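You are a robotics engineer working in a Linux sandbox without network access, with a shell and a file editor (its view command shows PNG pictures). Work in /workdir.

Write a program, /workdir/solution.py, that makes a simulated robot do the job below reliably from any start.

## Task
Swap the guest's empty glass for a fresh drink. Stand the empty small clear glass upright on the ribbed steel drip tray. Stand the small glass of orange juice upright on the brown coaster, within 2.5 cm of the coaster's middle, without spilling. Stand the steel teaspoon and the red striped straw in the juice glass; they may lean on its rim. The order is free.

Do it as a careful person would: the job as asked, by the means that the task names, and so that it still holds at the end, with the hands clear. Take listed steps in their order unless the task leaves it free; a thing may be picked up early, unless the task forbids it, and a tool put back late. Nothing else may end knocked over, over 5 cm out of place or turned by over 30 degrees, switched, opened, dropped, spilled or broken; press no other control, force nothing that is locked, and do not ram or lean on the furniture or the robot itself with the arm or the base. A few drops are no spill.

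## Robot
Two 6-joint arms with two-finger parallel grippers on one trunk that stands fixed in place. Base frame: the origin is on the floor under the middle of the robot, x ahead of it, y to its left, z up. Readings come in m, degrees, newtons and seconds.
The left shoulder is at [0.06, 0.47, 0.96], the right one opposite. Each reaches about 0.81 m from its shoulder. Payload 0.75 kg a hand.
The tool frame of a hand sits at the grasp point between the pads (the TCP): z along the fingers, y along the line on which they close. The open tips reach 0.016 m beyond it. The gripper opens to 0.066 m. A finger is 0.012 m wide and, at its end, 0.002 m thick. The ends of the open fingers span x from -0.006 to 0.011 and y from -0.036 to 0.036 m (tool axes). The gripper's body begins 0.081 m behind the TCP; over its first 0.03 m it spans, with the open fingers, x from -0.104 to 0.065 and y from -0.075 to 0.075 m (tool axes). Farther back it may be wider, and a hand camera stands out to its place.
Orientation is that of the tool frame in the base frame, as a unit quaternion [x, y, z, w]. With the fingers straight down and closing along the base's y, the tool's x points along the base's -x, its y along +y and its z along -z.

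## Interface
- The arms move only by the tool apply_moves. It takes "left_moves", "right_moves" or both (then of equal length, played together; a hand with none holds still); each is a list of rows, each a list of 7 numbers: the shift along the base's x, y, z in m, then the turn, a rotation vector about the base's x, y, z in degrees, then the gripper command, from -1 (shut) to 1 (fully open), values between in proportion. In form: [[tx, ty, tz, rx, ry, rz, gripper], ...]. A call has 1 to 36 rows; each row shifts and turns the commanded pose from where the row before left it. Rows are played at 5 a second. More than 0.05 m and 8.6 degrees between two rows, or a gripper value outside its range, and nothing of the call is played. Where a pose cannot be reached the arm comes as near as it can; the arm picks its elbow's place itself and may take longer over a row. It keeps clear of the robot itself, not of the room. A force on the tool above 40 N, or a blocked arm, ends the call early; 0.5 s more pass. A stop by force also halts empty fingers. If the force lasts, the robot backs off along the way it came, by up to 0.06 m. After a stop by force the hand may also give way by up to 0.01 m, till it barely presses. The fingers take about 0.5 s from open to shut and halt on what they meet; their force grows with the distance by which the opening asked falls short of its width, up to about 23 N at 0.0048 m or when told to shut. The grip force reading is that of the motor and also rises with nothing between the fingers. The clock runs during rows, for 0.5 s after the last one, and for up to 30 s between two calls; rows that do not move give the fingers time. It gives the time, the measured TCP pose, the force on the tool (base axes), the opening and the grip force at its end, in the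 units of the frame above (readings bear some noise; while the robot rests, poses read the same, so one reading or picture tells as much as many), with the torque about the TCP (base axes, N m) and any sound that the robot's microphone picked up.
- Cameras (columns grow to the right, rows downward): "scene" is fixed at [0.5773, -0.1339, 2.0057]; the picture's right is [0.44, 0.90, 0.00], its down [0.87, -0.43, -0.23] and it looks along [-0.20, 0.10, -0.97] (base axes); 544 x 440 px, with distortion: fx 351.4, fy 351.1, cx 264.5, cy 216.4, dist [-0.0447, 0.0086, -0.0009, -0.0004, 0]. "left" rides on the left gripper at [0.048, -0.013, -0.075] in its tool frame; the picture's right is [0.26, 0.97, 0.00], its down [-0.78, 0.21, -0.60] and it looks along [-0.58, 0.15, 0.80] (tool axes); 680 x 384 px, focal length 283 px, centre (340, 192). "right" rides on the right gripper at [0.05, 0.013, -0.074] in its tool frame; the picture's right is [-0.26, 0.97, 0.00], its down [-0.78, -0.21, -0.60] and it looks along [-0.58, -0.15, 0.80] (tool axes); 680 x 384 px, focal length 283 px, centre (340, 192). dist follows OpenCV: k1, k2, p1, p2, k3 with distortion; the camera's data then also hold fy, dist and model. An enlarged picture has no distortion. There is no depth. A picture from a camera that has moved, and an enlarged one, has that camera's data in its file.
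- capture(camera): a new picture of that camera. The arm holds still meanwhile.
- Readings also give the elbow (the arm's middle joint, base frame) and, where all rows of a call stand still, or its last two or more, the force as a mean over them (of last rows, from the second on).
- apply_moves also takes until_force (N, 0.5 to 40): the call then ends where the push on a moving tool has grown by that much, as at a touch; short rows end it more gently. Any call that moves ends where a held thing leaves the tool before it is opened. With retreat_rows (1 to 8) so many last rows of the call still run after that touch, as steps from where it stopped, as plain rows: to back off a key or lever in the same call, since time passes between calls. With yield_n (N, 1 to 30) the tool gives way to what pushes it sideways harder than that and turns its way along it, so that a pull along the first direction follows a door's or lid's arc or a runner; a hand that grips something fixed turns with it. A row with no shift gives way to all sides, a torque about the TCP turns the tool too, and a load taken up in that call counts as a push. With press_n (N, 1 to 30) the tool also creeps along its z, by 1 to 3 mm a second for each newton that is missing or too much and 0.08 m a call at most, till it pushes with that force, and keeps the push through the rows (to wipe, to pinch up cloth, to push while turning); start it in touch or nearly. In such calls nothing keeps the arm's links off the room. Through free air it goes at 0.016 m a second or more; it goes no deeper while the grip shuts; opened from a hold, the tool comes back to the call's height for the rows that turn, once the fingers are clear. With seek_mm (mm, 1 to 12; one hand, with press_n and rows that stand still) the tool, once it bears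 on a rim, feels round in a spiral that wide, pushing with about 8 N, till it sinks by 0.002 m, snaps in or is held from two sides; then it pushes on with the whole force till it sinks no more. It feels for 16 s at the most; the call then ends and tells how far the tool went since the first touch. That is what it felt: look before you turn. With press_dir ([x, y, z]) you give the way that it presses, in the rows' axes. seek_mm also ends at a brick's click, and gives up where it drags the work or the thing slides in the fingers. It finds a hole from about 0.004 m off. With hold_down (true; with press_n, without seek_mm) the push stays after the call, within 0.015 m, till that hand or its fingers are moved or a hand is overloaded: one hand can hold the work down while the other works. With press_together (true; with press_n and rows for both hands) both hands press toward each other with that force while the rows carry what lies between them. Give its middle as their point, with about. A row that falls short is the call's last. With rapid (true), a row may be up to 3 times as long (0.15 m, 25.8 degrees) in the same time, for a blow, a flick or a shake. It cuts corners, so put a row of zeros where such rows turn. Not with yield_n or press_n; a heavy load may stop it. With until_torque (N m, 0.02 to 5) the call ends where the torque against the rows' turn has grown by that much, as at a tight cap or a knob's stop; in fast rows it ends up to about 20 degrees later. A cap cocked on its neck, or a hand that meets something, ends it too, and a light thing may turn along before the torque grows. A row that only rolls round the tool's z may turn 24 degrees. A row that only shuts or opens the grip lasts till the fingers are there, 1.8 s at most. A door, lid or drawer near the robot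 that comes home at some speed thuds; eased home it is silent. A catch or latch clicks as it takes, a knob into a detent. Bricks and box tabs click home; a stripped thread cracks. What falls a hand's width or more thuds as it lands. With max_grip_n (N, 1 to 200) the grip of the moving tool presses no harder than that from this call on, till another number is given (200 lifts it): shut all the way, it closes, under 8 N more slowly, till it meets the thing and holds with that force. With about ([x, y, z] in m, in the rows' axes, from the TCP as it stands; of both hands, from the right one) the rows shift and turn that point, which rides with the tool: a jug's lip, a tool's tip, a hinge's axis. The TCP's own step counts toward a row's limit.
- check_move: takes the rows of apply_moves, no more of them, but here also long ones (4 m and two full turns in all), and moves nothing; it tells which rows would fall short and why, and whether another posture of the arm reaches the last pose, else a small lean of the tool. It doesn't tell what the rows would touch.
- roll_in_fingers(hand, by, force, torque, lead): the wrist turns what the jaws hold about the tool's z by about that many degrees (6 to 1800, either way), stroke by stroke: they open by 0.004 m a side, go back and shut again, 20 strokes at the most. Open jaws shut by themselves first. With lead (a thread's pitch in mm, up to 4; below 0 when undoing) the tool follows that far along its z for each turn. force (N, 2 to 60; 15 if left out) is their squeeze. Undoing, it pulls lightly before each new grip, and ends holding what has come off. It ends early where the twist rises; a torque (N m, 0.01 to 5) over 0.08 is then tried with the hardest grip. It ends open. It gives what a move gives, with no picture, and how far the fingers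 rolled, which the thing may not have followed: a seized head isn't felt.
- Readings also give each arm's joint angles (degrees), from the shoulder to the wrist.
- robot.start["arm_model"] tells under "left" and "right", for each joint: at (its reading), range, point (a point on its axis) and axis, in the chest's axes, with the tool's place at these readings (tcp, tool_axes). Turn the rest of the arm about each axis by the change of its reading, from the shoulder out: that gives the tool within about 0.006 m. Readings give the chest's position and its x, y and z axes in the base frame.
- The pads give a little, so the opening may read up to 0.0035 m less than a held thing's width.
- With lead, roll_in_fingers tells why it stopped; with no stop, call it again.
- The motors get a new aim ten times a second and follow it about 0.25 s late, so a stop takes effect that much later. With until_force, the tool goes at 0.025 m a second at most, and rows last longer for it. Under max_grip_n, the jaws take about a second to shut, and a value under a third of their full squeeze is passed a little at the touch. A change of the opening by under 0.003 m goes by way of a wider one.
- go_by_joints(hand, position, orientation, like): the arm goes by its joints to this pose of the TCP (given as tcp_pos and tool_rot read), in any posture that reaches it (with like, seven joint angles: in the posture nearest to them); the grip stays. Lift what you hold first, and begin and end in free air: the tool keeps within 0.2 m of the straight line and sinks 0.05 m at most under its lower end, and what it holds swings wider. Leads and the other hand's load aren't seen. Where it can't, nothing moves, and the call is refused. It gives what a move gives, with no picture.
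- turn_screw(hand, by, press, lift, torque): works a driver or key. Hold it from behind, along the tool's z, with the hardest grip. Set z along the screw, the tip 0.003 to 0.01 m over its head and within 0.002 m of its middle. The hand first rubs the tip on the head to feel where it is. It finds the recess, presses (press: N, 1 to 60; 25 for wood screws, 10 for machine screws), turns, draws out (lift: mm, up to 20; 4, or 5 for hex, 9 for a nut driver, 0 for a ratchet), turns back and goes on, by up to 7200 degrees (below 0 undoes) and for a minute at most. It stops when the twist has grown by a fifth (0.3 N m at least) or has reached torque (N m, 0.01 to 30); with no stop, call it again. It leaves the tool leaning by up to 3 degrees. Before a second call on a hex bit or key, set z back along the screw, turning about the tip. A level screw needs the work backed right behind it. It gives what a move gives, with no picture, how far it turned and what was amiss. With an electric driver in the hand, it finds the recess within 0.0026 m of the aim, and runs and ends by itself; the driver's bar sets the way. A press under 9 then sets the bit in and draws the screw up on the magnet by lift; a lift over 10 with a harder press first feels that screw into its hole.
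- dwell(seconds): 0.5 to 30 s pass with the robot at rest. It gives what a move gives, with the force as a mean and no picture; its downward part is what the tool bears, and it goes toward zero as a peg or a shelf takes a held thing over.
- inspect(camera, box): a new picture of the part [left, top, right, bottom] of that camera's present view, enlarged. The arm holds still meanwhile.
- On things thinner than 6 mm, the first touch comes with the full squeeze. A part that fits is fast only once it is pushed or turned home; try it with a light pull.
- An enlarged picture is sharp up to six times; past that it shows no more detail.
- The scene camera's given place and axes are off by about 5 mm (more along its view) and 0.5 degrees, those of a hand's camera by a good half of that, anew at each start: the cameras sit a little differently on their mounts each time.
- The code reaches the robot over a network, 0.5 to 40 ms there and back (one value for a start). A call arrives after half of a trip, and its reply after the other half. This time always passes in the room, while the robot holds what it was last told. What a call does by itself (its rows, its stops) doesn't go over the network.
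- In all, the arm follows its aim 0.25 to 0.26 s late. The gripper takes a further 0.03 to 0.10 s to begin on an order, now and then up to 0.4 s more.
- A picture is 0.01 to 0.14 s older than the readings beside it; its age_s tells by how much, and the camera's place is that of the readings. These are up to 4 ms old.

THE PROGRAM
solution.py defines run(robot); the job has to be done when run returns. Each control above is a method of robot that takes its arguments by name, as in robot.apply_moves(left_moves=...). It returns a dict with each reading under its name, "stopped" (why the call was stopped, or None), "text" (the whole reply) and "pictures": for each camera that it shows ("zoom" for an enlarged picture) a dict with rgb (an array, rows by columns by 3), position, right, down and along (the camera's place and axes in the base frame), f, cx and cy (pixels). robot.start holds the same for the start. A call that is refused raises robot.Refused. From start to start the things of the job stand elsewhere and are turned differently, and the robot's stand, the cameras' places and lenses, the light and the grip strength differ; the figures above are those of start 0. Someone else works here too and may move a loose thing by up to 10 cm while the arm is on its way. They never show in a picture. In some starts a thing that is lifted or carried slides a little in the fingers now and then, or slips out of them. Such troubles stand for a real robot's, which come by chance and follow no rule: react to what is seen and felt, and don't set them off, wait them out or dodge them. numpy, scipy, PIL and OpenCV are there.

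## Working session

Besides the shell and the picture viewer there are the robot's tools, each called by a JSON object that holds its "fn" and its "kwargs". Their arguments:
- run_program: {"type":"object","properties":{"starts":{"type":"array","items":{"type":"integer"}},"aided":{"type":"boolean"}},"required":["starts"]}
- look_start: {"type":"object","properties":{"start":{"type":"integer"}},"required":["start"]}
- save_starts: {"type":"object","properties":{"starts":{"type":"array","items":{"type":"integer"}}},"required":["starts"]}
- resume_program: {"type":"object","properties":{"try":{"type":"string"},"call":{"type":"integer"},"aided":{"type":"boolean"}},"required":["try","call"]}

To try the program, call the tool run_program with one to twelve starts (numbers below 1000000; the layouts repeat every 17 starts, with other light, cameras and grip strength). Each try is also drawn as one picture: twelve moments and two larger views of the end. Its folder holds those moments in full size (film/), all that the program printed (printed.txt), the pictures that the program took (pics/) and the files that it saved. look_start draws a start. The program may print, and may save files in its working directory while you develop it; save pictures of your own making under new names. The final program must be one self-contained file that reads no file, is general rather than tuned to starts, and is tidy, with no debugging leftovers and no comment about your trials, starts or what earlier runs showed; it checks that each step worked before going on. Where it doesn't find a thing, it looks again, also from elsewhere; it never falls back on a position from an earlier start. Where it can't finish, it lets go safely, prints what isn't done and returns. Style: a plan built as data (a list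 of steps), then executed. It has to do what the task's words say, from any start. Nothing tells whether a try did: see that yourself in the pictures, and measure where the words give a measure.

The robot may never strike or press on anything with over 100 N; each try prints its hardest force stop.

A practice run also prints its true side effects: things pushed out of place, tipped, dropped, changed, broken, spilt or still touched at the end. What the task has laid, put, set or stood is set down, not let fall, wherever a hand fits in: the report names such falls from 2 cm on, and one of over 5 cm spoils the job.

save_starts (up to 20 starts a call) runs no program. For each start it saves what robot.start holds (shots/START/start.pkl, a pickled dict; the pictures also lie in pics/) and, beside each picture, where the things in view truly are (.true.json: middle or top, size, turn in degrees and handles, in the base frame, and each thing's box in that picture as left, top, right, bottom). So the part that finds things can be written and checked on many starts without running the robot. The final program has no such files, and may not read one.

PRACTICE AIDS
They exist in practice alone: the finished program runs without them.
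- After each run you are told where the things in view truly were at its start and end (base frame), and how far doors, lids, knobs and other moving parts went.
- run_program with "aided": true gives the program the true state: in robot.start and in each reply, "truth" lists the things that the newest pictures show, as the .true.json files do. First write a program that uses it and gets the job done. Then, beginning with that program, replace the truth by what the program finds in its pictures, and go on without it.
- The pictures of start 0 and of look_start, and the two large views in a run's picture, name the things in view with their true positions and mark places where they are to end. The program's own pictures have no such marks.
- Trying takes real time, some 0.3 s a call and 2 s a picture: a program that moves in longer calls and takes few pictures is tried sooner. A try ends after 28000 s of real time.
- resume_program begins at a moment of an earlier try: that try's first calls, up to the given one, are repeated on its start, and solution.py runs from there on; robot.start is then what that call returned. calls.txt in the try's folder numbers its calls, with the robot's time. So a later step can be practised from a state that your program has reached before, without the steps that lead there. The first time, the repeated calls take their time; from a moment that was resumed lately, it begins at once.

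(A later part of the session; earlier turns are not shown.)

View /workdir/pics/ends_042.png

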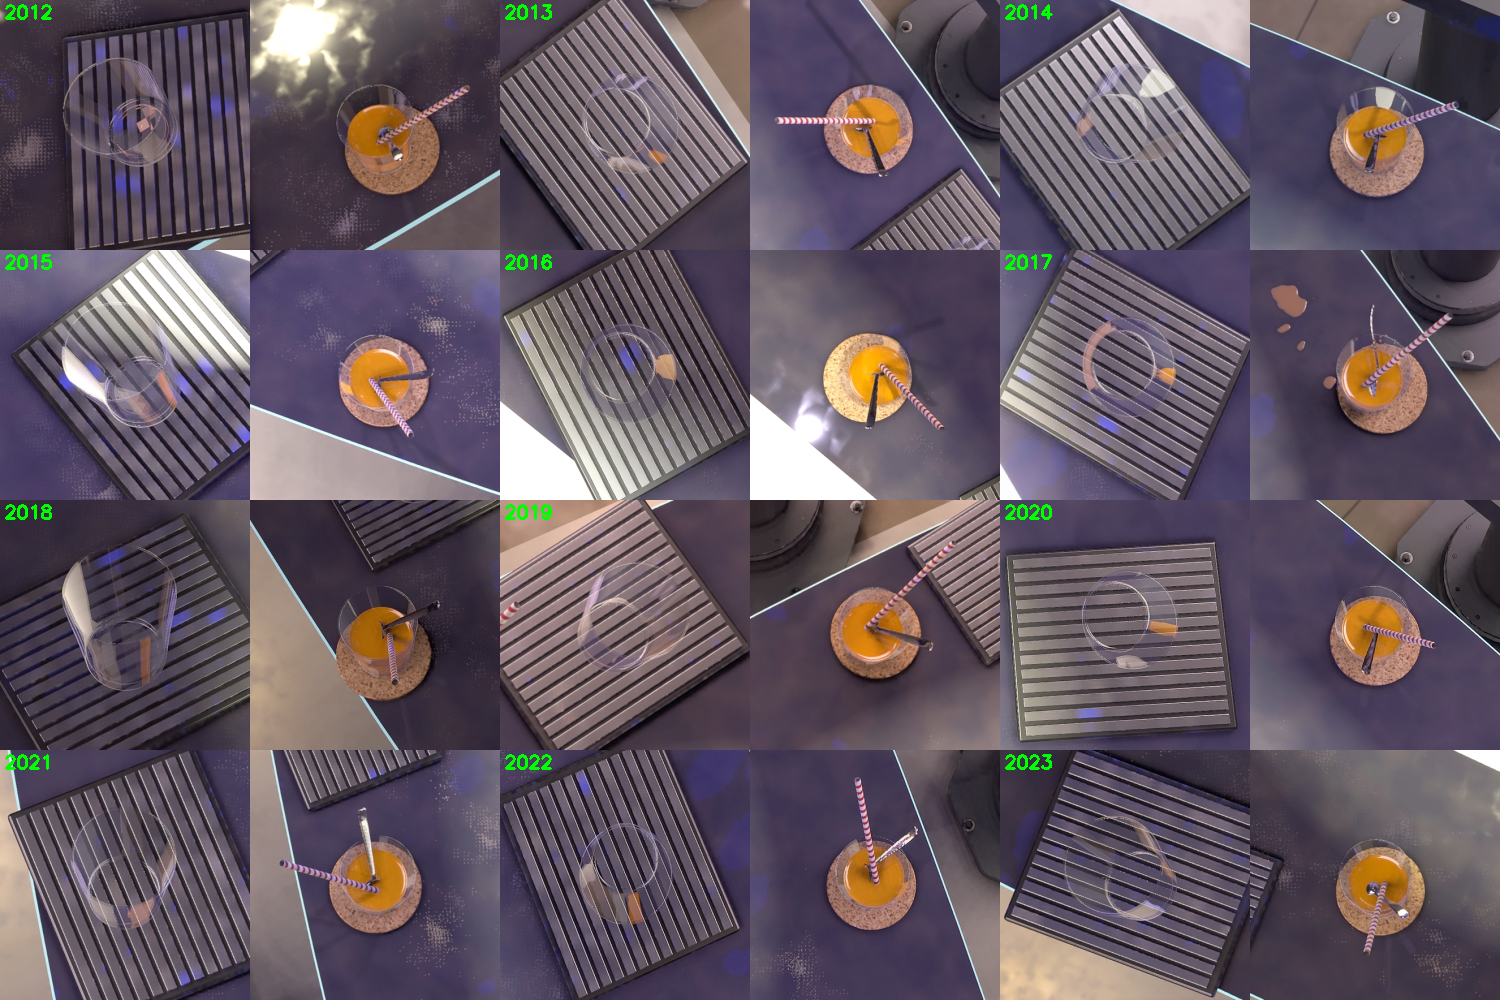

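```bash
cd /workdir; cat src/a_base.py
```

```text
"""Swap a guest's empty glass for a glass of juice with a teaspoon and a straw in it.

The scene camera finds the things; the hand camera lines the fingers up with them.
The glasses are wider than the gripper opens, so they are pinched by the rim and
carried just above the counter. Spoon and straw are picked up near their upper end
and set into the glass already leaning. Every step is checked and, if need be, redone.
"""
from collections import Counter
from contextlib import suppress
from dataclasses import dataclass, replace
from functools import cache
from itertools import product

import cv2
import numpy as np
from scipy.spatial.transform import Rotation

rad = np.radians
UP = np.array([0.0, 0.0, 1.0])

# The counter and the things on it (m).
COUNTER = 0.900
GLASS_HEIGHT, GLASS_FLOOR = 0.085, 0.008
RIM_RADIUS, FOOT_RADIUS, WALL_SLOPE = 0.038, 0.028, rad(7)
JUICE_LEVEL, JUICE_RADIUS = 0.045, 0.031
COASTER_RADIUS, COASTER_HEIGHT = 0.050, 0.006
TRAY_SIZE, TRAY_HEIGHT = np.array([0.160, 0.190]), 0.011
LENGTH = {"spoon": 0.140, "straw": 0.197}
AXIS_HEIGHT = {"spoon": 0.006, "straw": 0.003}
STRAW_BANDS = 22
HEIGHT = {"tray": TRAY_HEIGHT, "coaster": COASTER_HEIGHT}

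# The arms: shoulder to elbow, elbow to wrist, wrist to TCP (m).
UPPER_ARM, FOREARM, HAND = np.array([0.0595, 0.0, 0.3]), 0.3, 0.2
WRIST_REACH = 0.590
JOINT_LOW = rad([-110, -60, 0, -120, 20, -168])
JOINT_HIGH = rad([110, 66, 150, 120, 120, 168])
JOINT_LAG = rad([0.15, 0.92, 0.45, 0.10, 0.20, 0.05])
FULL_OPENING, FINGERTIP, THINNEST_HOLD = 0.066, 0.016, 0.0006
NARROW_OPENINGS = 0.0046 + 0.0036 * np.arange(7)
FIRM_SQUEEZE = 12.0
HAND_CAMERA = np.array([0.05, 0.0, -0.074])


class Trouble(Exception):
    """An attempt at a step has failed."""


class Blocked(Trouble):
    """A step cannot be begun as things stand."""


# ---------------------------------------------------------------- geometry

def turn(vector):
    return Rotation.from_rotvec(vector).as_matrix()


def turn_vector(matrix):
    return Rotation.from_matrix(matrix).as_rotvec()


def about_y(angle):
    c, s = np.cos(angle), np.sin(angle)
    return np.array([[c, 0.0, s], [0.0, 1.0, 0.0], [-s, 0.0, c]])


def about_z(angle):
    c, s = np.cos(angle), np.sin(angle)
    return np.array([[c, -s, 0.0], [s, c, 0.0], [0.0, 0.0, 1.0]])


def heading(angle):
    return np.array([np.cos(angle), np.sin(angle), 0.0])


def angle_of(vector):
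    return float(np.arctan2(vector[1], vector[0]))


def wrap(angle):
    return (angle + np.pi) % (2 * np.pi) - np.pi


def apart(a, b):
    """The level distance between two points."""
    return float(np.hypot(a[0] - b[0], a[1] - b[1]))


def at_height(point, z):
    return np.array([point[0], point[1], z])


def circle(centre, radius, count):
    angles = np.arange(count) * 2 * np.pi / count
    return centre + radius * np.c_[np.cos(angles), np.sin(angles), np.zeros(count)]


def eased(count):
    """Fractions of a way that start and end slowly."""
    t = np.arange(1, count + 1) / count
    return 0.5 * t + 0.25 * (1 - np.cos(np.pi * t))


@dataclass
class Pose:
    pos: np.ndarray
    rot: np.ndarray

    def shifted(self, shift):
        return Pose(self.pos + shift, self.rot)

    def backed(self, distance):
        return self.shifted(-distance * self.rot[:, 2])

    def turned(self, rotation, pivot):
        return Pose(pivot + rotation @ (self.pos - pivot), rotation @ self.rot)

    def to_base(self, points):
        return points @ self.rot.T + self.pos

    def to_tool(self, points):
        return (points - self.pos) @ self.rot

    def towards(self, other, t):
        step = turn(t * turn_vector(other.rot @ self.rot.T))
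        return Pose(self.pos + t * (other.pos - self.pos), step @ self.rot)


@dataclass
class Thing:
    """pos is the middle of its underside, and yaw points to a lying rod's foot (the spoon's bowl).

    A rod that stands in the glass has the glass's pos, and leans towards its yaw.
    tilt is the turn about the TCP by which a hand's readings were off when its camera saw the thing.
    """
    name: str
    pos: np.ndarray
    yaw: float = 0.0
    standing: bool = False
    score: float = 0.0
    tilt: tuple = (0.0, 0.0, 0.0)

    @property
    def pose(self):
        return Pose(self.pos, about_z(self.yaw))

    def points(self):
        """Points on its outside, for keeping clear of it."""
        if self.standing:
            points = leaning_axis(0.0, LENGTH[self.name], 20)
        elif self.name == "straw":
            points = np.outer(np.linspace(-0.5, 0.5, 25), [LENGTH["straw"], 0, 0]) + 0.006 * UP
        elif self.name == "spoon":
            handle = np.outer(np.linspace(-0.5, 0.5, 18), [LENGTH["spoon"], 0, 0])
            points = np.vstack([handle, circle(np.array([0.047, 0, 0]), 0.015, 10)]) + 0.012 * UP
        elif self.name == "coaster":
            points = np.vstack([circle(COASTER_HEIGHT * UP, COASTER_RADIUS * k, 24) for k in (0.5, 1)])
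        elif self.name == "tray":
            points = np.array(list(product(*np.linspace(-TRAY_SIZE / 2, TRAY_SIZE / 2, 11).T, [TRAY_HEIGHT])))
        else:
            points = np.vstack([circle(k * GLASS_HEIGHT * UP, FOOT_RADIUS + k * (RIM_RADIUS - FOOT_RADIUS), 20)
                                for k in np.linspace(0, 1, 6)])
        return self.pose.to_base(points)

    def inset(self, point):
        """How far within the edge of this tray or coaster the point lies."""
        if self.name == "tray":
            return float((TRAY_SIZE / 2 - abs(self.pose.to_tool(point)[:2])).min())
        return COASTER_RADIUS - apart(self.pos, point)


def leaning_axis(first, last, count, foot=-0.022):
    """Points of a rod that rests in a glass and leans on its rim, by their distance from the rod's foot."""
    lean = np.arctan2(RIM_RADIUS - 0.005 - foot, GLASS_HEIGHT - GLASS_FLOOR)
    return np.array([foot, 0, GLASS_FLOOR]) + np.outer(np.linspace(first, last, count), about_y(lean) @ UP)


def hand_boxes(opening):
    """The hand as boxes in the tool frame: their low corners and their high corners."""
    boxes = [((-0.104, -0.035, -0.150), (0.0, 0.035, -0.081)),
             ((-0.035, -0.078, -0.125), (0.035, 0.078, -0.075)),
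             ((0.0, -0.030, -0.125), (0.070, 0.030, -0.070)),
             ((-0.040, -0.040, -0.240), (0.040, 0.040, -0.125))]
    stations = [0.0, 0.008, 0.018, 0.030, 0.045, 0.092]
    for near, far in zip(stations, stations[1:]):
        wide, outer = min(0.006 + 0.33 * far, 0.032), opening / 2 + 0.002 + 0.42 * far
        for low, high in ((opening / 2, outer), (-outer, -opening / 2)):
            boxes.append(((-wide, low, FINGERTIP - far), (wide, high, FINGERTIP - near)))
    return np.array(boxes).transpose(1, 0, 2)


def clearance(pose, boxes, points):
    """The least distance from the hand at this pose to any of the points."""
    local = pose.to_tool(points)
    local = local[np.linalg.norm(local + 0.1 * UP, axis=1) < 0.25][:, None]
    if not len(local):
        return 0.1
    outside = np.maximum(np.maximum(boxes[0] - local, local - boxes[1]), 0)
    return min(0.1, float(np.sqrt((outside ** 2).sum(axis=2).min())))


def lowest(pose, boxes):
    """The height of the boxes' lowest corner."""
    return float(pose.pos[2] + np.minimum(boxes[0] * pose.rot[2], boxes[1] * pose.rot[2]).sum(axis=1).min())


def gap(a, b):
    return float(np.sqrt(((a[:, None] - b) ** 2).sum(axis=2).min())) if len(a) and len(b) else 1.0


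# ---------------------------------------------------------------- the arms

class Arm:
    """One arm: its kinematics, and moves that make up for its joints' lag and sag."""

    def __init__(self, robot, side):
        self.robot, self.side = robot, side
        self.shoulder = np.array(robot.start["chest position"]) + robot.start["arm_model"][side]["point"][1]
        self.read(robot.start)
        self.command = self.pose
        self.aim = self.joints
        self.trend = np.zeros(6)
        self.trim_pos, self.trim_rot = np.zeros(3), np.zeros(3)
        self.opening = FULL_OPENING
        self.parked = False
        self.failed_grips = Counter()

    def read(self, reply):
        self.pose = Pose(np.array(reply[self.side + "_tcp_pos"]),
                         Rotation.from_quat(reply[self.side + "_tool_rot"]).as_matrix())
        self.joints = self.inverse(self.pose)
        self.width = reply[self.side + "_gripper_width"]
        self.squeeze = reply[self.side + "_grip_force"]
        self.push = reply[self.side + "_wrist_force"][2]

    def bearing(self, point):
        return angle_of(point - self.shoulder)

    def forward(self, q):
        upper = about_z(q[0]) @ about_y(q[1])
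        fore = upper @ about_y(q[2])
        rot = fore @ about_z(q[3]) @ about_y(q[4]) @ about_z(q[5])
        return Pose(self.shoulder + upper @ UPPER_ARM + FOREARM * fore[:, 2] + HAND * rot[:, 2], rot)

    def wrist(self, pose):
        return pose.pos - HAND * pose.rot[:, 2] - self.shoulder

    def inverse(self, pose):
        w, upper, offset = self.wrist(pose), np.linalg.norm(UPPER_ARM), np.arctan2(UPPER_ARM[0], UPPER_ARM[2])
        bend = np.arccos(np.clip((w @ w - upper ** 2 - FOREARM ** 2) / (2 * upper * FOREARM), -1, 1))
        lean = (np.arctan2(np.hypot(w[0], w[1]), w[2])
                - np.arctan2(FOREARM * np.sin(bend), upper + FOREARM * np.cos(bend)))
        m = (about_z(angle_of(w)) @ about_y(lean + bend)).T @ pose.rot
        return np.array([angle_of(w), lean - offset, bend + offset, np.arctan2(m[1, 2], m[0, 2]),
                         np.arccos(np.clip(m[2, 2], -1, 1)), np.arctan2(m[2, 1], -m[2, 0])])

    def strain(self, *poses):
        """How near the poses come to the arm's limits: 0 is easy, infinity out of reach."""
        worst = 0.0
        for pose in poses:
            spare = WRIST_REACH - np.linalg.norm(self.wrist(pose))
            if spare < 0:
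                return np.inf
            q = self.inverse(pose)
            room = np.minimum(q - JOINT_LOW, JOINT_HIGH - q).min()
            if room < 0:
                return np.inf
            worst = max(worst, 4 * max(0, 1 - spare / 0.04) ** 2 + max(0, 1 - room / rad(20)) ** 2 + 0.3 * q[3] ** 2)
        return worst

    def raised(self, pose, rise):
        """The pose so much higher, drawn in as far as the arm's length demands."""
        w = self.wrist(pose) + rise * UP
        out, most = np.hypot(w[0], w[1]), np.sqrt(max((WRIST_REACH - 0.015) ** 2 - w[2] ** 2, 0.01))
        return pose.shifted(rise * UP + min(0.0, most - out) * heading(angle_of(w)))

    def follow(self, path, opening=None, rest=0, free=True):
        """Go through joint positions. In free air, what is missed at the end trims later commands."""
        if opening is not None:
            self.opening = opening
        if free and len(path):
            self.aim = self.joints
        commands = [self.command]
        for q in path:
            self.trend = np.clip(self.trend + (q - self.aim) / rad(0.12), -1, 1)
            self.aim = q
            ahead = self.forward(q + JOINT_LAG * self.trend)
            ahead, last = Pose(ahead.pos + self.trim_pos, turn(self.trim_rot) @ ahead.rot), commands[-1]
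            parts = int(max(np.linalg.norm(ahead.pos - last.pos) / 0.048,
                            np.linalg.norm(turn_vector(ahead.rot @ last.rot.T)) / rad(8.4))) + 1
            commands += [last.towards(ahead, (k + 1) / parts) for k in range(parts)]
        commands += [commands[-1]] * rest
        grip = float(np.clip(2 * self.opening / FULL_OPENING - 1, -1, 1))
        rows = [[*map(float, b.pos - a.pos), *map(float, np.degrees(turn_vector(b.rot @ a.rot.T))), grip]
                for a, b in zip(commands, commands[1:])]
        self.parked = False
        for first in range(0, len(rows), 36):
            try:
                reply = self.robot.apply_moves(**{self.side + "_moves": rows[first:first + 36]})
            except self.robot.Refused as refusal:
                raise Trouble(f"the {self.side} arm refused a move: {refusal}") from refusal
            self.read(reply)
            self.command = self.pose if reply["stopped"] else commands[min(first + 36, len(rows))]
            if reply["stopped"] and len(path):
                self.aim, self.trend = self.joints, np.zeros(6)
                self.trim_pos, self.trim_rot = np.zeros(3), np.zeros(3)
                raise Trouble(f"the {self.side} arm stopped: {reply['stopped']}")
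        if free and len(path):
            wanted = self.forward(self.aim)
            self.trim_pos = np.clip(self.trim_pos + 0.7 * (wanted.pos - self.pose.pos), -0.03, 0.03)
            self.trim_rot = np.clip(self.trim_rot + 0.7 * turn_vector(wanted.rot @ self.pose.rot.T), -0.08, 0.08)

    def line_path(self, start, end, speed=0.12):
        turning = np.linalg.norm(turn_vector(end.rot @ start.rot.T))
        count = int(max(np.linalg.norm(end.pos - start.pos) / (0.2 * speed), turning / rad(40 * speed))) + 1
        return [self.inverse(start.towards(end, t)) for t in eased(count)]

    def swing_path(self, start, end, speed=0.2):
        a, b = self.inverse(start), self.inverse(end)
        count = int(np.linalg.norm((b - a) * [2, 2, 1.4, 1, 1, 1]) / rad(40 * speed)) + 1
        return [a + t * (b - a) for t in eased(count)]

    def line(self, pose, speed=0.12, **options):
        self.follow(self.line_path(self.forward(self.aim), pose, speed), **options)

    def settle(self, tolerance=0.002):
        """Take up what is still missing to the pose last asked for."""
        for _ in range(3):
            if np.linalg.norm(self.forward(self.aim).pos - self.pose.pos) > tolerance:
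                self.follow([self.aim], rest=1)

    def grip(self, opening):
        self.follow([], opening=opening, rest=2)

    def ease_grip(self, opening):
        """Shut or open in small steps, so that what is between the fingers gets no jolt. A slack grip is renewed."""
        for step in NARROW_OPENINGS if opening > self.opening else NARROW_OPENINGS[::-1]:
            self.follow([], opening=step, rest=1)
        self.grip(opening)
        if opening == 0 and self.squeeze < FIRM_SQUEEZE:
            self.grip(self.width + 0.004)
            self.grip(0.0)

    def holds(self):
        return self.opening == 0 and self.width > THINNEST_HOLD

    def touch_down(self, pose, above, below, push=-np.inf):
        """Sink from above the pose in small steps till the hand stalls with that push."""
        self.line(pose.shifted(above * UP), speed=0.06)
        self.settle()
        missed = self.pose.pos[2] - self.forward(self.aim).pos[2]
        for height in np.arange(above - 0.004, -below, -0.004):
            self.follow([self.inverse(pose.shifted(height * UP))], free=False)
            behind = self.pose.pos[2] - (pose.pos[2] + height) - missed
            if behind > (0.0045 if self.push > push else 0.014):
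                break
        self.aim = self.joints

    def set_down(self, pose, above, below):
        """Touch down and take the push off."""
        self.touch_down(pose, above, below)
        self.trend = np.zeros(6)
        self.follow([self.aim], free=False)
        for _ in range(2):
            if self.push > 5:
                self.trim_pos = self.trim_pos + 0.003 * UP
                self.follow([self.aim], free=False)
```

```bash
cd /workdir; cat src/d_job.py
```

```text
# ---------------------------------------------------------------- the job

NAMES = ("tray", "coaster", "juice", "empty", "straw", "spoon")
TILES = [np.array([x, y, COUNTER]) for x in (0.44, 0.64) for y in np.linspace(-0.5, 0.5, 6)]
TILE_REACH = 0.11


class Job:
    """What is known about the things, and what the arms do with them."""

    def __init__(self, robot):
        self.arms = [Arm(robot, "left"), Arm(robot, "right")]
        self.eyes = Eyes(robot, self.arms)
        self.things = {}
        self.lost = set(NAMES)
        self.not_there = []
        self.carried = set()
        self.near_edge = np.inf
        self.offset = {arm: np.zeros(3) for arm in self.arms}
        self.put_back = {}
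        self.relays = Counter()
        self.sweeps = Counter()
        self.before = {}

    # ------------------------------------------------------------ knowing

    def obstacles(self, *but):
        points = [thing.points() for name, thing in self.things.items() if name not in but]
        return np.vstack(points + [np.array([[5.0, 0.0, 1.0]])])

    def base_of(self, thing):
        """The name of the tray or the coaster that the thing is on, or None."""
        bases = [name for name in HEIGHT if name in self.things and thing.name not in HEIGHT]
        return next((name for name in bases if self.things[name].inset(thing.pos) > 0), None)

    def grounded(self, thing):
        return replace(thing, pos=at_height(thing.pos, COUNTER + HEIGHT.get(self.base_of(thing), 0.0)))

    def trust(self, thing):
        """Falls each time that a hand has looked for the thing in vain at this place."""
        return 0.7 ** sum(other.name == thing.name and apart(other.pos, thing.pos) < 0.02 for other in self.not_there)

    def look_alikes(self, name):
        """What could be mistaken for a part of the thing, as sets of points to be left out of the picture."""
        others = {"spoon": ("straw", "juice", "empty", "coaster", "tray"), "empty": ("juice",)}.get(name, ())
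        hidden = [self.things[other].points() for other in others if other not in self.lost]
        if name == "empty" and "coaster" not in self.lost:
            edge = circle(self.things["coaster"].pos + COASTER_HEIGHT * UP, COASTER_RADIUS, 120)
            hidden += [circle(point, 0.001, 6) for point in edge]
        return hidden

    def spot(self, picture, thing, reach, hidden=()):
        """The thing's best place in the picture, with a score that is 1 where it is just good enough."""
        base = self.base_of(thing) if thing.name == "empty" else None
        seen = self.eyes.spot(picture, thing, reach, [*hidden, *self.look_alikes(thing.name)],
                              self.things[base].yaw + np.pi / 2 if base == "tray" else None)
        if thing.name == "empty" and "juice" not in self.lost and apart(seen.pos, self.things["juice"].pos) < 0.065:
            seen.score = 0.0
        return replace(self.grounded(seen), score=seen.score / LEAST_EMPTY_ON.get(base, LEAST_SCORE[thing.name]))

    def close_up(self, thing, reach=0.03):
        picture = self.eyes.scene(thing.pos + 0.5 * LEVEL[thing.name] * UP, EXTENT[thing.name] + reach)
        return self.spot(picture, thing, reach)

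    def search(self, name, tiles):
        """The likeliest place of the thing on the whole counter."""
        guesses = [self.spot(picture, Thing(name, centre), TILE_REACH) for centre, picture in zip(TILES, tiles)]
        guesses.sort(key=lambda guess: -guess.score * self.trust(guess))
        guesses = guesses[:1] + [guess for guess in guesses[1:4] if apart(guess.pos, guesses[0].pos) > 0.03
                                 and guess.score > 0.7 * guesses[0].score]
        if name == "empty":
            guesses += [self.grounded(Thing(name, self.things[base].pos)) for base in HEIGHT if base in self.things]
        return max(map(self.close_up, guesses), key=lambda seen: (seen.score > 1, seen.score * self.trust(seen)))

    def find(self, name, tiles):
        """The thing where it was, or else elsewhere. A faint sign where it was counts if it shows nowhere else."""
        known, faint = self.things.get(name), None
        if name in self.before and (known is None or known.standing):
            seen = self.eyes.leaning(name, self.things["juice"], self.before[name])
            if seen:
                return seen
            if name not in self.lost:
                faint = replace(known, pos=self.things["juice"].pos)
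        elif known:
            seen = self.close_up(known)
            if seen.score * self.trust(seen) > (0.8 if apart(seen.pos, known.pos) < 0.012 else 1.05):
                return seen
            if seen.score * self.trust(seen) > 0.6:
                faint = seen
        seen = self.search(name, tiles())
        return seen if seen.score > 1 else faint

    def look(self):
        """See every thing afresh."""
        tiles = cache(lambda: [self.eyes.scene(centre, 0.2) for centre in TILES])
        for name in NAMES:
            seen = self.find(name, tiles)
            note(f"look {seen}", None, name)
            if seen is None:
                self.lost.add(name)
                continue
            self.things[name] = seen
            self.lost.discard(name)
            if name in ("coaster", "juice"):
                self.near_edge = min(self.near_edge, seen.pos[0] - FOOT_RADIUS)

    def need(self, name):
        """The thing. If the scene camera does not show it, the hand cameras look for it along the counter."""
        if name not in self.lost:
            return self.things[name]
        if self.sweeps[name] == 2:
            raise Blocked(f"the {name} is nowhere to be seen")
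        self.sweeps[name] += 1
        guesses = []
        for arm in self.arms:
            for y in np.sign(arm.shoulder[1]) * np.array([0.1, 0.3, 0.5]):
                facing = about_z(arm.bearing(np.array([0.4, y, COUNTER])) / 2)
                self.travel(arm, Pose(np.array([0.38, y, COUNTER + 0.19]), facing @ about_y(np.pi)))
                centre = at_height(arm.pose.to_base(np.array([-0.15, 0, 0])), COUNTER)
                picture = self.eyes.hand(arm, circle(centre, 0.22, 12))
                guesses.append(self.spot(picture, Thing(name, centre), 0.16, self.eyes.behind(arm)))
            self.park(arm)
        best = max(guesses, key=lambda guess: guess.score * self.trust(guess))
        note(f"sweep {best}", None, name)
        if best.score < 0.75:
            raise Trouble(f"the hand cameras do not show the {name}")
        self.things[name] = best
        self.lost.discard(name)
        return best

    def free_spots(self, name):
        """Places where the thing could be put down for a while, no nearer to the counter's edge than others were."""
        obstacles, yaws = self.obstacles(name), rad(np.arange(-90, 91, 22.5)) if name in LENGTH else [0.0]
        spots = [Thing(name, np.array([x, y, COUNTER]), yaw)
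                 for x, y, yaw in product(np.arange(0.445, 0.63, 0.035), np.arange(-0.35, 0.3, 0.035), yaws)]
        spots = [spot for spot in spots
                 if spot.points()[:, 0].min() > self.near_edge - 0.005 and gap(spot.points(), obstacles) > 0.025]
        if name == "empty" and "coaster" not in self.lost:
            on_coaster = self.grounded(Thing(name, self.things["coaster"].pos))
            if gap(on_coaster.points(), self.obstacles(name, "coaster")) > 0.025:
                spots.append(on_coaster)
        return spots

    def stands_on(self, name, place):
        if self.lost & {name, place} or name not in self.carried:
            return False
        margin = FOOT_RADIUS + 0.01 if place == "tray" else COASTER_RADIUS - 0.019
        if any(thing.standing for thing in self.things.values()):
            margin -= 0.004
        return self.things[place].inset(self.things[name].pos) > margin

    def stands_in(self, name, place):
        return not self.lost & {name, place} and self.things[name].standing

    # ------------------------------------------------------------ moving

    def travel(self, arm, goal, load=(), speed=0.3, **options):
        """Rise, swing over everything on the counter and come down to the goal."""
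        start, boxes = arm.forward(arm.aim), hand_boxes(arm.opening)
        obstacles, routes = self.obstacles(), []
        load = np.reshape(load, (-1, 3))

        def bottom(pose):
            return min([lowest(pose, boxes), *pose.to_base(load)[:, 2] - 0.012])

        for height in COUNTER + GLASS_HEIGHT + np.array([0.022, 0.05, 0.08, 0.12, 0.16]):
            high = [arm.raised(pose, max(0.0, height - bottom(pose))) for pose in (start, goal)]
            swing = arm.swing_path(*high, speed)
            room = min(min(clearance(pose, boxes, obstacles), gap(pose.to_base(load), obstacles),
                           bottom(pose) - COUNTER - GLASS_HEIGHT) for pose in map(arm.forward, swing))
            routes.append((room, arm.line_path(start, high[0], 0.5 * speed) + swing
                           + arm.line_path(high[1], goal, 0.4 * speed)))
            if room > 0.02:
                break
        arm.follow(max(routes, key=lambda route: route[0])[1], **options)

    def park(self, arm):
        """Take the arm back beside its shoulder, out of the scene camera's way."""
        if not arm.parked:
            outwards = np.sign(arm.shoulder[1]) * rad(40)
            pose = Pose(arm.shoulder + 0.27 * heading(outwards) + 0.16 * UP, about_z(outwards) @ about_y(np.pi))
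            self.travel(arm, pose, speed=0.45)
            arm.parked = True

    def clear_hands(self):
        """Put down whatever is held, let go and draw both arms back."""
        for arm, _ in product(self.arms, range(3)):
            with suppress(Trouble):
                put_back = self.put_back.pop(arm, None)
                if arm.holds() and put_back:
                    put_back()
                if min(arm.opening, arm.width) < 0.02:
                    arm.grip(ROD_OPENING)
                self.park(arm)

    def line_up(self, arm, thing, hover, coaster=None):
        """Hover over the thing and see it with the hand camera. Gives it as this arm reckons places."""
        seen = replace(thing, pos=thing.pos + self.offset[arm])
        self.travel(arm, hover(seen), opening=FULL_OPENING)
        for reach in (0.04, 0.02, 0.02):
            expected = replace(seen, pos=at_height(seen.pos, thing.pos[2]))
            seen = self.eyes.by_hand(arm, expected, reach, coaster=coaster)
            note(f"hand {seen}", arm, thing.name)
            if seen.score < LEAST_BY_HAND[thing.name] * self.trust(thing):
                self.not_there.append(thing)
                raise Trouble(f"the {thing.name} is not under the hand")
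            if apart(seen.pos, thing.pos + self.offset[arm]) > 0.03 * (3 - 2 * self.trust(thing)):
                self.not_there.append(thing)
                raise Trouble(f"the {thing.name} has moved")
            if apart(seen.pos, expected.pos) < 0.008:
                break
            arm.line(hover(seen), speed=0.08)
        self.offset[arm] = (seen.pos - thing.pos) * [1, 1, 0]
        return seen

    # ------------------------------------------------------------ the glasses

    def stand_glass(self, name, place):
        glass = self.need(name)
        goal = self.need(place).pos + HEIGHT[place] * UP
        riders = [rod for rod in LENGTH if name == "juice" and self.stands_in(rod, name)]
        obstacles = self.obstacles(name)
        unchecked = name == "juice" and "empty" not in self.carried
        if unchecked or gap(Thing(name, goal).points(), self.obstacles(name, place, *riders)) < 0.01:
            raise Blocked(f"the {place} is not free")
        move = plan_glass_move(self.arms, glass.pos, goal, obstacles, self.free_spots(name))
        if move.cost == np.inf:
            raise Blocked(f"no arm can take the {name} to the {place}")
        arm, goal = move.arm, move.goal
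        note(f"glass {name} {arm.side} side {move.side} tilt {np.degrees(move.tilt):.0f} cost {move.cost:.1f}")

        def pinch(foot, facing=move.facing_from):
            return rim_pose(foot, facing, move.side, move.tilt)

        arm.failed_grips[move.side, move.tilt] += 1
        seen = self.line_up(arm, glass, lambda thing: lookout(arm, thing.pos, move.facing_from, move.tilt, obstacles))
        grasp = pinch(seen.pos)
        arm.line(over_glass(grasp), speed=0.06, opening=GLASS_OPENING, rest=1)
        arm.line(grasp, speed=0.06)
        arm.settle()
        note("before shut", arm, name)
        arm.ease_grip(0.0)
        note("shut", arm, name)
        if not 0.0015 < arm.width < 0.014:
            self.not_there.append(glass)
            raise Trouble(f"the fingers missed the {name}")
        if arm.squeeze < FIRM_SQUEEZE:
            raise Trouble(f"the grip on the {name} is slack")
        arm.failed_grips[move.side, move.tilt] -= 1
        self.carried.discard(name)
        foot, obstacles = grasp.to_tool(seen.pos), self.obstacles(name, *riders)
        self.put_back[arm] = lambda: self.carry_glass(arm, foot, grasp, obstacles)
        final = pinch(goal + at_height(self.offset[arm], seen.pos[2] - glass.pos[2]), move.facing_to)
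        self.carry_glass(arm, foot, final, obstacles, name)
        self.things[name] = replace(glass, pos=goal)
        self.carried.add(name)
        self.park(arm)

    def carry_glass(self, arm, foot, final, obstacles, name=None):
        """Take the held glass, whose foot lies so in the tool frame, to the final pose and leave it there.

        It goes in short stretches, so that the arm's sag is made up for on the way.
        """
        route = carry_poses(arm.forward(arm.aim), final, foot, obstacles)
        arm.line(route[0], speed=0.04)
        note("lifted", arm, name)
        for first in range(0, len(route), 4):
            arm.follow([arm.inverse(pose) for pose in route[first:first + 4]])
            note("under way", arm, name)
        note("carried", arm, name)
        if not arm.holds():
            raise Trouble("the glass has slipped")
        arm.set_down(final, above=0.022, below=0.02)
        arm.ease_grip(0.04)
        note("open", arm, name)
        arm.line(over_glass(final), speed=0.06, free=False)

    # ------------------------------------------------------------ the spoon and the straw

    def take_rod(self, grip, rod):
        """Pick the rod up. Gives its foot and its top in the tool frame."""
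        arm = grip.arm
        note(f"rod {grip.name} {arm.side} flip {grip.flip} pitch {np.degrees(grip.pitch):.0f} roll {np.degrees(grip.roll):.0f} from {grip.from_foot:.3f}")
        arm.failed_grips[grip] += 1
        seen = self.line_up(arm, rod, grip.hover)
        for _ in range(2):
            grasp = grip.pose(replace(seen, pos=at_height(seen.pos, rod.pos[2])))
            one_sided = (ROD_OPENING / 2 - 0.004) * abs(grasp.rot[2, 1])
            arm.line(grasp.shifted(0.03 * UP), speed=0.08, opening=ROD_OPENING)
            arm.touch_down(grasp, above=0.015 + one_sided, below=0.03, push=9)
            arm.line(arm.pose.shifted(-one_sided * UP), free=False)
            note(f"touched nominal z {grasp.pos[2]:.4f}", arm, grip.name)
            seen = replace(seen, pos=at_height(seen.pos, rod.pos[2] + arm.pose.pos[2] - one_sided - grasp.pos[2]))
            close = self.eyes.by_hand(arm, seen, 0.015, height=0.0015)
            note(f"near {close} off {(grip.pose(close).pos - arm.pose.pos).round(4)}", arm, grip.name)
            if close.score > LEAST_BY_HAND[rod.name]:
                seen = close
            if apart(grip.pose(seen).pos, arm.pose.pos) < 0.009:
                break
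        arm.grip(0.0)
        note("shut", arm, grip.name)
        held = Pose(arm.pose.pos, turn(seen.tilt).T @ arm.pose.rot).to_tool(grip.ends(seen)) * [1, 0, 1]
        self.put_back[arm] = lambda: self.lay_rod(grip, held, rod)
        arm.line(grasp.shifted(0.03 * UP), speed=0.05, free=False)
        note("lifted", arm, grip.name, held)
        if not arm.holds():
            raise Trouble(f"the fingers missed the {rod.name}")
        arm.failed_grips[grip] -= 1
        return held

    def lay_rod(self, grip, held, spot):
        arm = grip.arm
        pose = grip.pose(replace(spot, pos=spot.pos + self.offset[arm]))
        self.things.pop(spot.name, None)
        self.travel(arm, pose.shifted(0.03 * UP), np.linspace(*held, 12))
        self.things[spot.name] = spot
        arm.set_down(pose, above=0.015, below=0.016)
        arm.grip(ROD_OPENING)
        note("laid", arm, grip.name)
        arm.line(pose.shifted(0.035 * UP), speed=0.08, free=False)
        self.park(arm)

    def stand_rod(self, name, place):
        glass, rod = self.need(place), self.need(name)
        obstacles = self.obstacles(name, self.base_of(rod))
        neighbour = next((thing.yaw for thing in self.things.values() if thing.standing), None)
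        cost, grip, rot = plan_rod(self.arms, rod, glass, obstacles, neighbour)
        if cost > 3 and (grip is None or self.relays[name] < 2):
            relayed, first, spot = plan_relay(self.arms, rod, glass, obstacles, neighbour, self.free_spots(name))
            note(f"direct {cost:.1f} relayed {relayed:.1f} {spot}")
            if relayed + 1 < cost:
                self.lay_rod(first, self.take_rod(first, rod), spot)
                self.relays[name] += 1
                return
        if grip is None:
            raise Blocked(f"no arm can take the {name} to the {place}")
        self.before[name] = self.eyes.glass_from_above(glass)
        coaster = self.things["coaster"].pos - glass.pos if self.base_of(glass) == "coaster" else None
        seen = self.line_up(grip.arm, glass, lambda thing: insertion_poses(rot, grip.held(rod), thing)[0], coaster)
        held = self.take_rod(grip, rod)
        self.insert(grip.arm, name, held, glass, *insertion_poses(rot, held, seen))

    def insert(self, arm, name, held, glass, entry, final):
        """Bring the held rod's foot over the glass, make sure of both, and lower it in."""
        del self.things[name]
        self.lost.add(name)
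        self.travel(arm, entry, np.linspace(*held, 12), speed=0.2)
        arm.settle()
        note("entry", arm, name, held)
        if not arm.holds():
            raise Trouble(f"the {name} has slipped")
        now = self.spot(self.eyes.scene(glass.pos, 0.16), glass, 0.11, self.eyes.behind(arm, body=True))
        note(f"still {now}", None, "juice")
        if now.score > 0.7 and apart(now.pos, glass.pos) > (0.012 if now.score > 1 else 0.03):
            raise Trouble(f"the {glass.name} has moved")
        del self.put_back[arm]
        arm.line(final.shifted(0.012 * UP), speed=0.05)
        foot, top = final.to_base(held)
        self.things[name] = Thing(name, glass.pos, angle_of(top - foot), standing=True)
        arm.line(final, speed=0.03, free=False)
        note("final", arm, name, held)
        arm.grip(0.024)
        note("released", arm, name)
        arm.line(final.backed(0.035), speed=0.05)
        self.park(arm)
        note("parked", arm, name)


# ---------------------------------------------------------------- the plan

@dataclass(frozen=True)
class Step:
    text: str
    thing: str
    place: str
    do: callable
    holds: callable


PLAN = [
    Step("stand the empty glass on the drip tray", "empty", "tray", Job.stand_glass, Job.stands_on),
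    Step("stand the juice on the coaster", "juice", "coaster", Job.stand_glass, Job.stands_on),
    Step("stand the teaspoon in the juice", "spoon", "juice", Job.stand_rod, Job.stands_in),
    Step("stand the straw in the juice", "straw", "juice", Job.stand_rod, Job.stands_in),
]
ATTEMPTS = 12


def attempt(job, step):
    """Try the step once. Tells whether it could be begun."""
    try:
        step.do(job, step.thing, step.place)
    except Trouble as trouble:
        print(f"{step.text}: {trouble}")
        note(f"TROUBLE {trouble}", None, step.thing)
        return not isinstance(trouble, Blocked)
    return True


def run(robot):
    job, attempts = Job(robot), dict.fromkeys(PLAN, 0)
    while True:
        job.clear_hands()
        job.look()
        open_steps = [step for step in PLAN if not step.holds(job, step.thing, step.place)]
        begun = next((step for step in open_steps if attempts[step] < ATTEMPTS and attempt(job, step)), None)
        if begun is None:
            break
        attempts[begun] += 1
    print("\n".join(f"not done: {step.text}" for step in open_steps) or "all done")
```

```bash
cd /workdir; cat build.sh final.sh; cat dev/log.py; cat dev/trace.py; ls runs | tail -30; ls dev
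```

```text
#!/bin/bash
cd /workdir; cat src/a_base.py src/b_vision.py src/c_plan.py src/d_job.py $1 dev/harness.py > solution.py; python3 -c "import solution"
#!/bin/bash
cd /workdir
python3 - <<'PY'
import re
s=''.join(open(f'src/{n}.py').read() for n in ('a_base','b_vision','c_plan','d_job'))
s=''.join(l for l in s.splitlines(True) if not re.match(r'\s*note\(',l))
s=s.replace('final, obstacles, name=None):','final, obstacles):').replace('self.carry_glass(arm, foot, final, obstacles, name)','self.carry_glass(arm, foot, final, obstacles)')
open('solution.py','w').write(s)
PY
python3 -c "import solution"; grep -n "note(\|open(\|truth\|pickle" solution.py
def _plain(t): return dict(name=t.name,pos=t.pos.copy(),yaw=t.yaw,standing=t.standing,score=t.score,tilt=t.tilt)
_close=Job.close_up
def close_up(s,thing,reach=.03):
    f=_close(s,thing,reach); tag(kind='close',thing=_plain(thing),found=_plain(f),things={n:_plain(t) for n,t in s.things.items()}); return f
Job.close_up=close_up
_hand=Eyes.hand
def hand(s,arm,points):
    p=_hand(s,arm,points); _REC[0].log[-1][1]['_arm']=(arm.side,arm.pose.pos,arm.pose.rot,arm.width); return p
Eyes.hand=hand
_byh=Eyes.by_hand
def byh(s,arm,t,reach,height=.005,coaster=None):
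    f=_byh(s,arm,t,reach,height,coaster); tag(coaster=coaster,kind='near' if height<.004 else 'rod' if t.name in LENGTH else 'glass',thing=_plain(t),found=_plain(f),reach=reach); return f
Eyes.by_hand=byh
import pickle,sys,numpy as np
from scipy.spatial.transform import Rotation as R
d=sys.argv[1]; L=pickle.load(open(f'runs/{d}/log.pkl','rb')); a,b=int(sys.argv[2]),int(sys.argv[3])
for i,(nm,k,r) in enumerate(L):
    if nm!='apply_moves' or not a<=i<=b: continue
    side='left' if 'left_moves' in k else 'right'; rows=np.array(k[side+'_moves'])
    p=np.array(r[side+'_tcp_pos']); rot=R.from_quat(r[side+'_tool_rot']).as_matrix()
    ts=[t for t in r.get('truth',[]) if t['name']=='small glass' and 'centre' in t]
    t=min(ts,key=lambda t:np.linalg.norm(np.array(t['centre'])-p)) if ts else None
    print(i,f"{r['time']:.1f}",side[0],len(rows),'d',(rows[:,:3].sum(0)*1e3).round().astype(int).tolist(),'tcp',p.round(3).tolist(),f"w {r[side+'_gripper_width']*1e3:.1f} g {r[side+'_grip_force']} F {r[side+'_wrist_force']}", (t['centre'],t['yaw'],t['tilt'],t['foot_top_z'][0],(((np.array(t['centre'])-p)@rot)*1e3).round().astype(int).tolist()) if t else '', r['stopped'] or '', r.get('sound') or '')
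031_start1097
032_start1006
033_start131
034_start131
035_start1097
036_start1097
037_start1097
038_start1097
039_start131
040_start131
041_start1006
041_start1009
041_start1011
041_start1012
041_start1014
041_start1015
041_start131
041_start2009
042_start2012
042_start2013
042_start2014
042_start2015
042_start2016
042_start2017
042_start2018
042_start2019
042_start2020
042_start2021
042_start2022
042_start2023
along.py
carry.py
chain.py
collect.py
colours.py
data.py
drop.py
e1.py
e2.py
ed.py
ends.py
ev_colour.py
ev_empty.py
ev_empty2.py
ev_glass.py
ev_hand.py
ev_lean.py
ev_lean2.py
ev_rod.py
ev_rod2.py
ev_spoon.py
ev_spoon2.py
ev_straw.py
ev_tray.py
ev_tray2.py
ev_tray3.py
exp_eval.py
exp_spoon.py
foot.py
grasps.py
hands.py
harness.py
jerr.py
jfit.py
lean.py
lib0.py
log.py
mkset.py
moves.py
near_rod.py
odd.py
ov.py
pinch.py
plantest.py
plantest2.py
puddle.py
puddle2.py
puddle3.py
put.py
reach.py
release.py
replay.py
shift.py
show_glass.py
show_hand.py
show_tray.py
shut.py
slide.py
steps.py
trace.py
truth_eyes.py
vis.py
```

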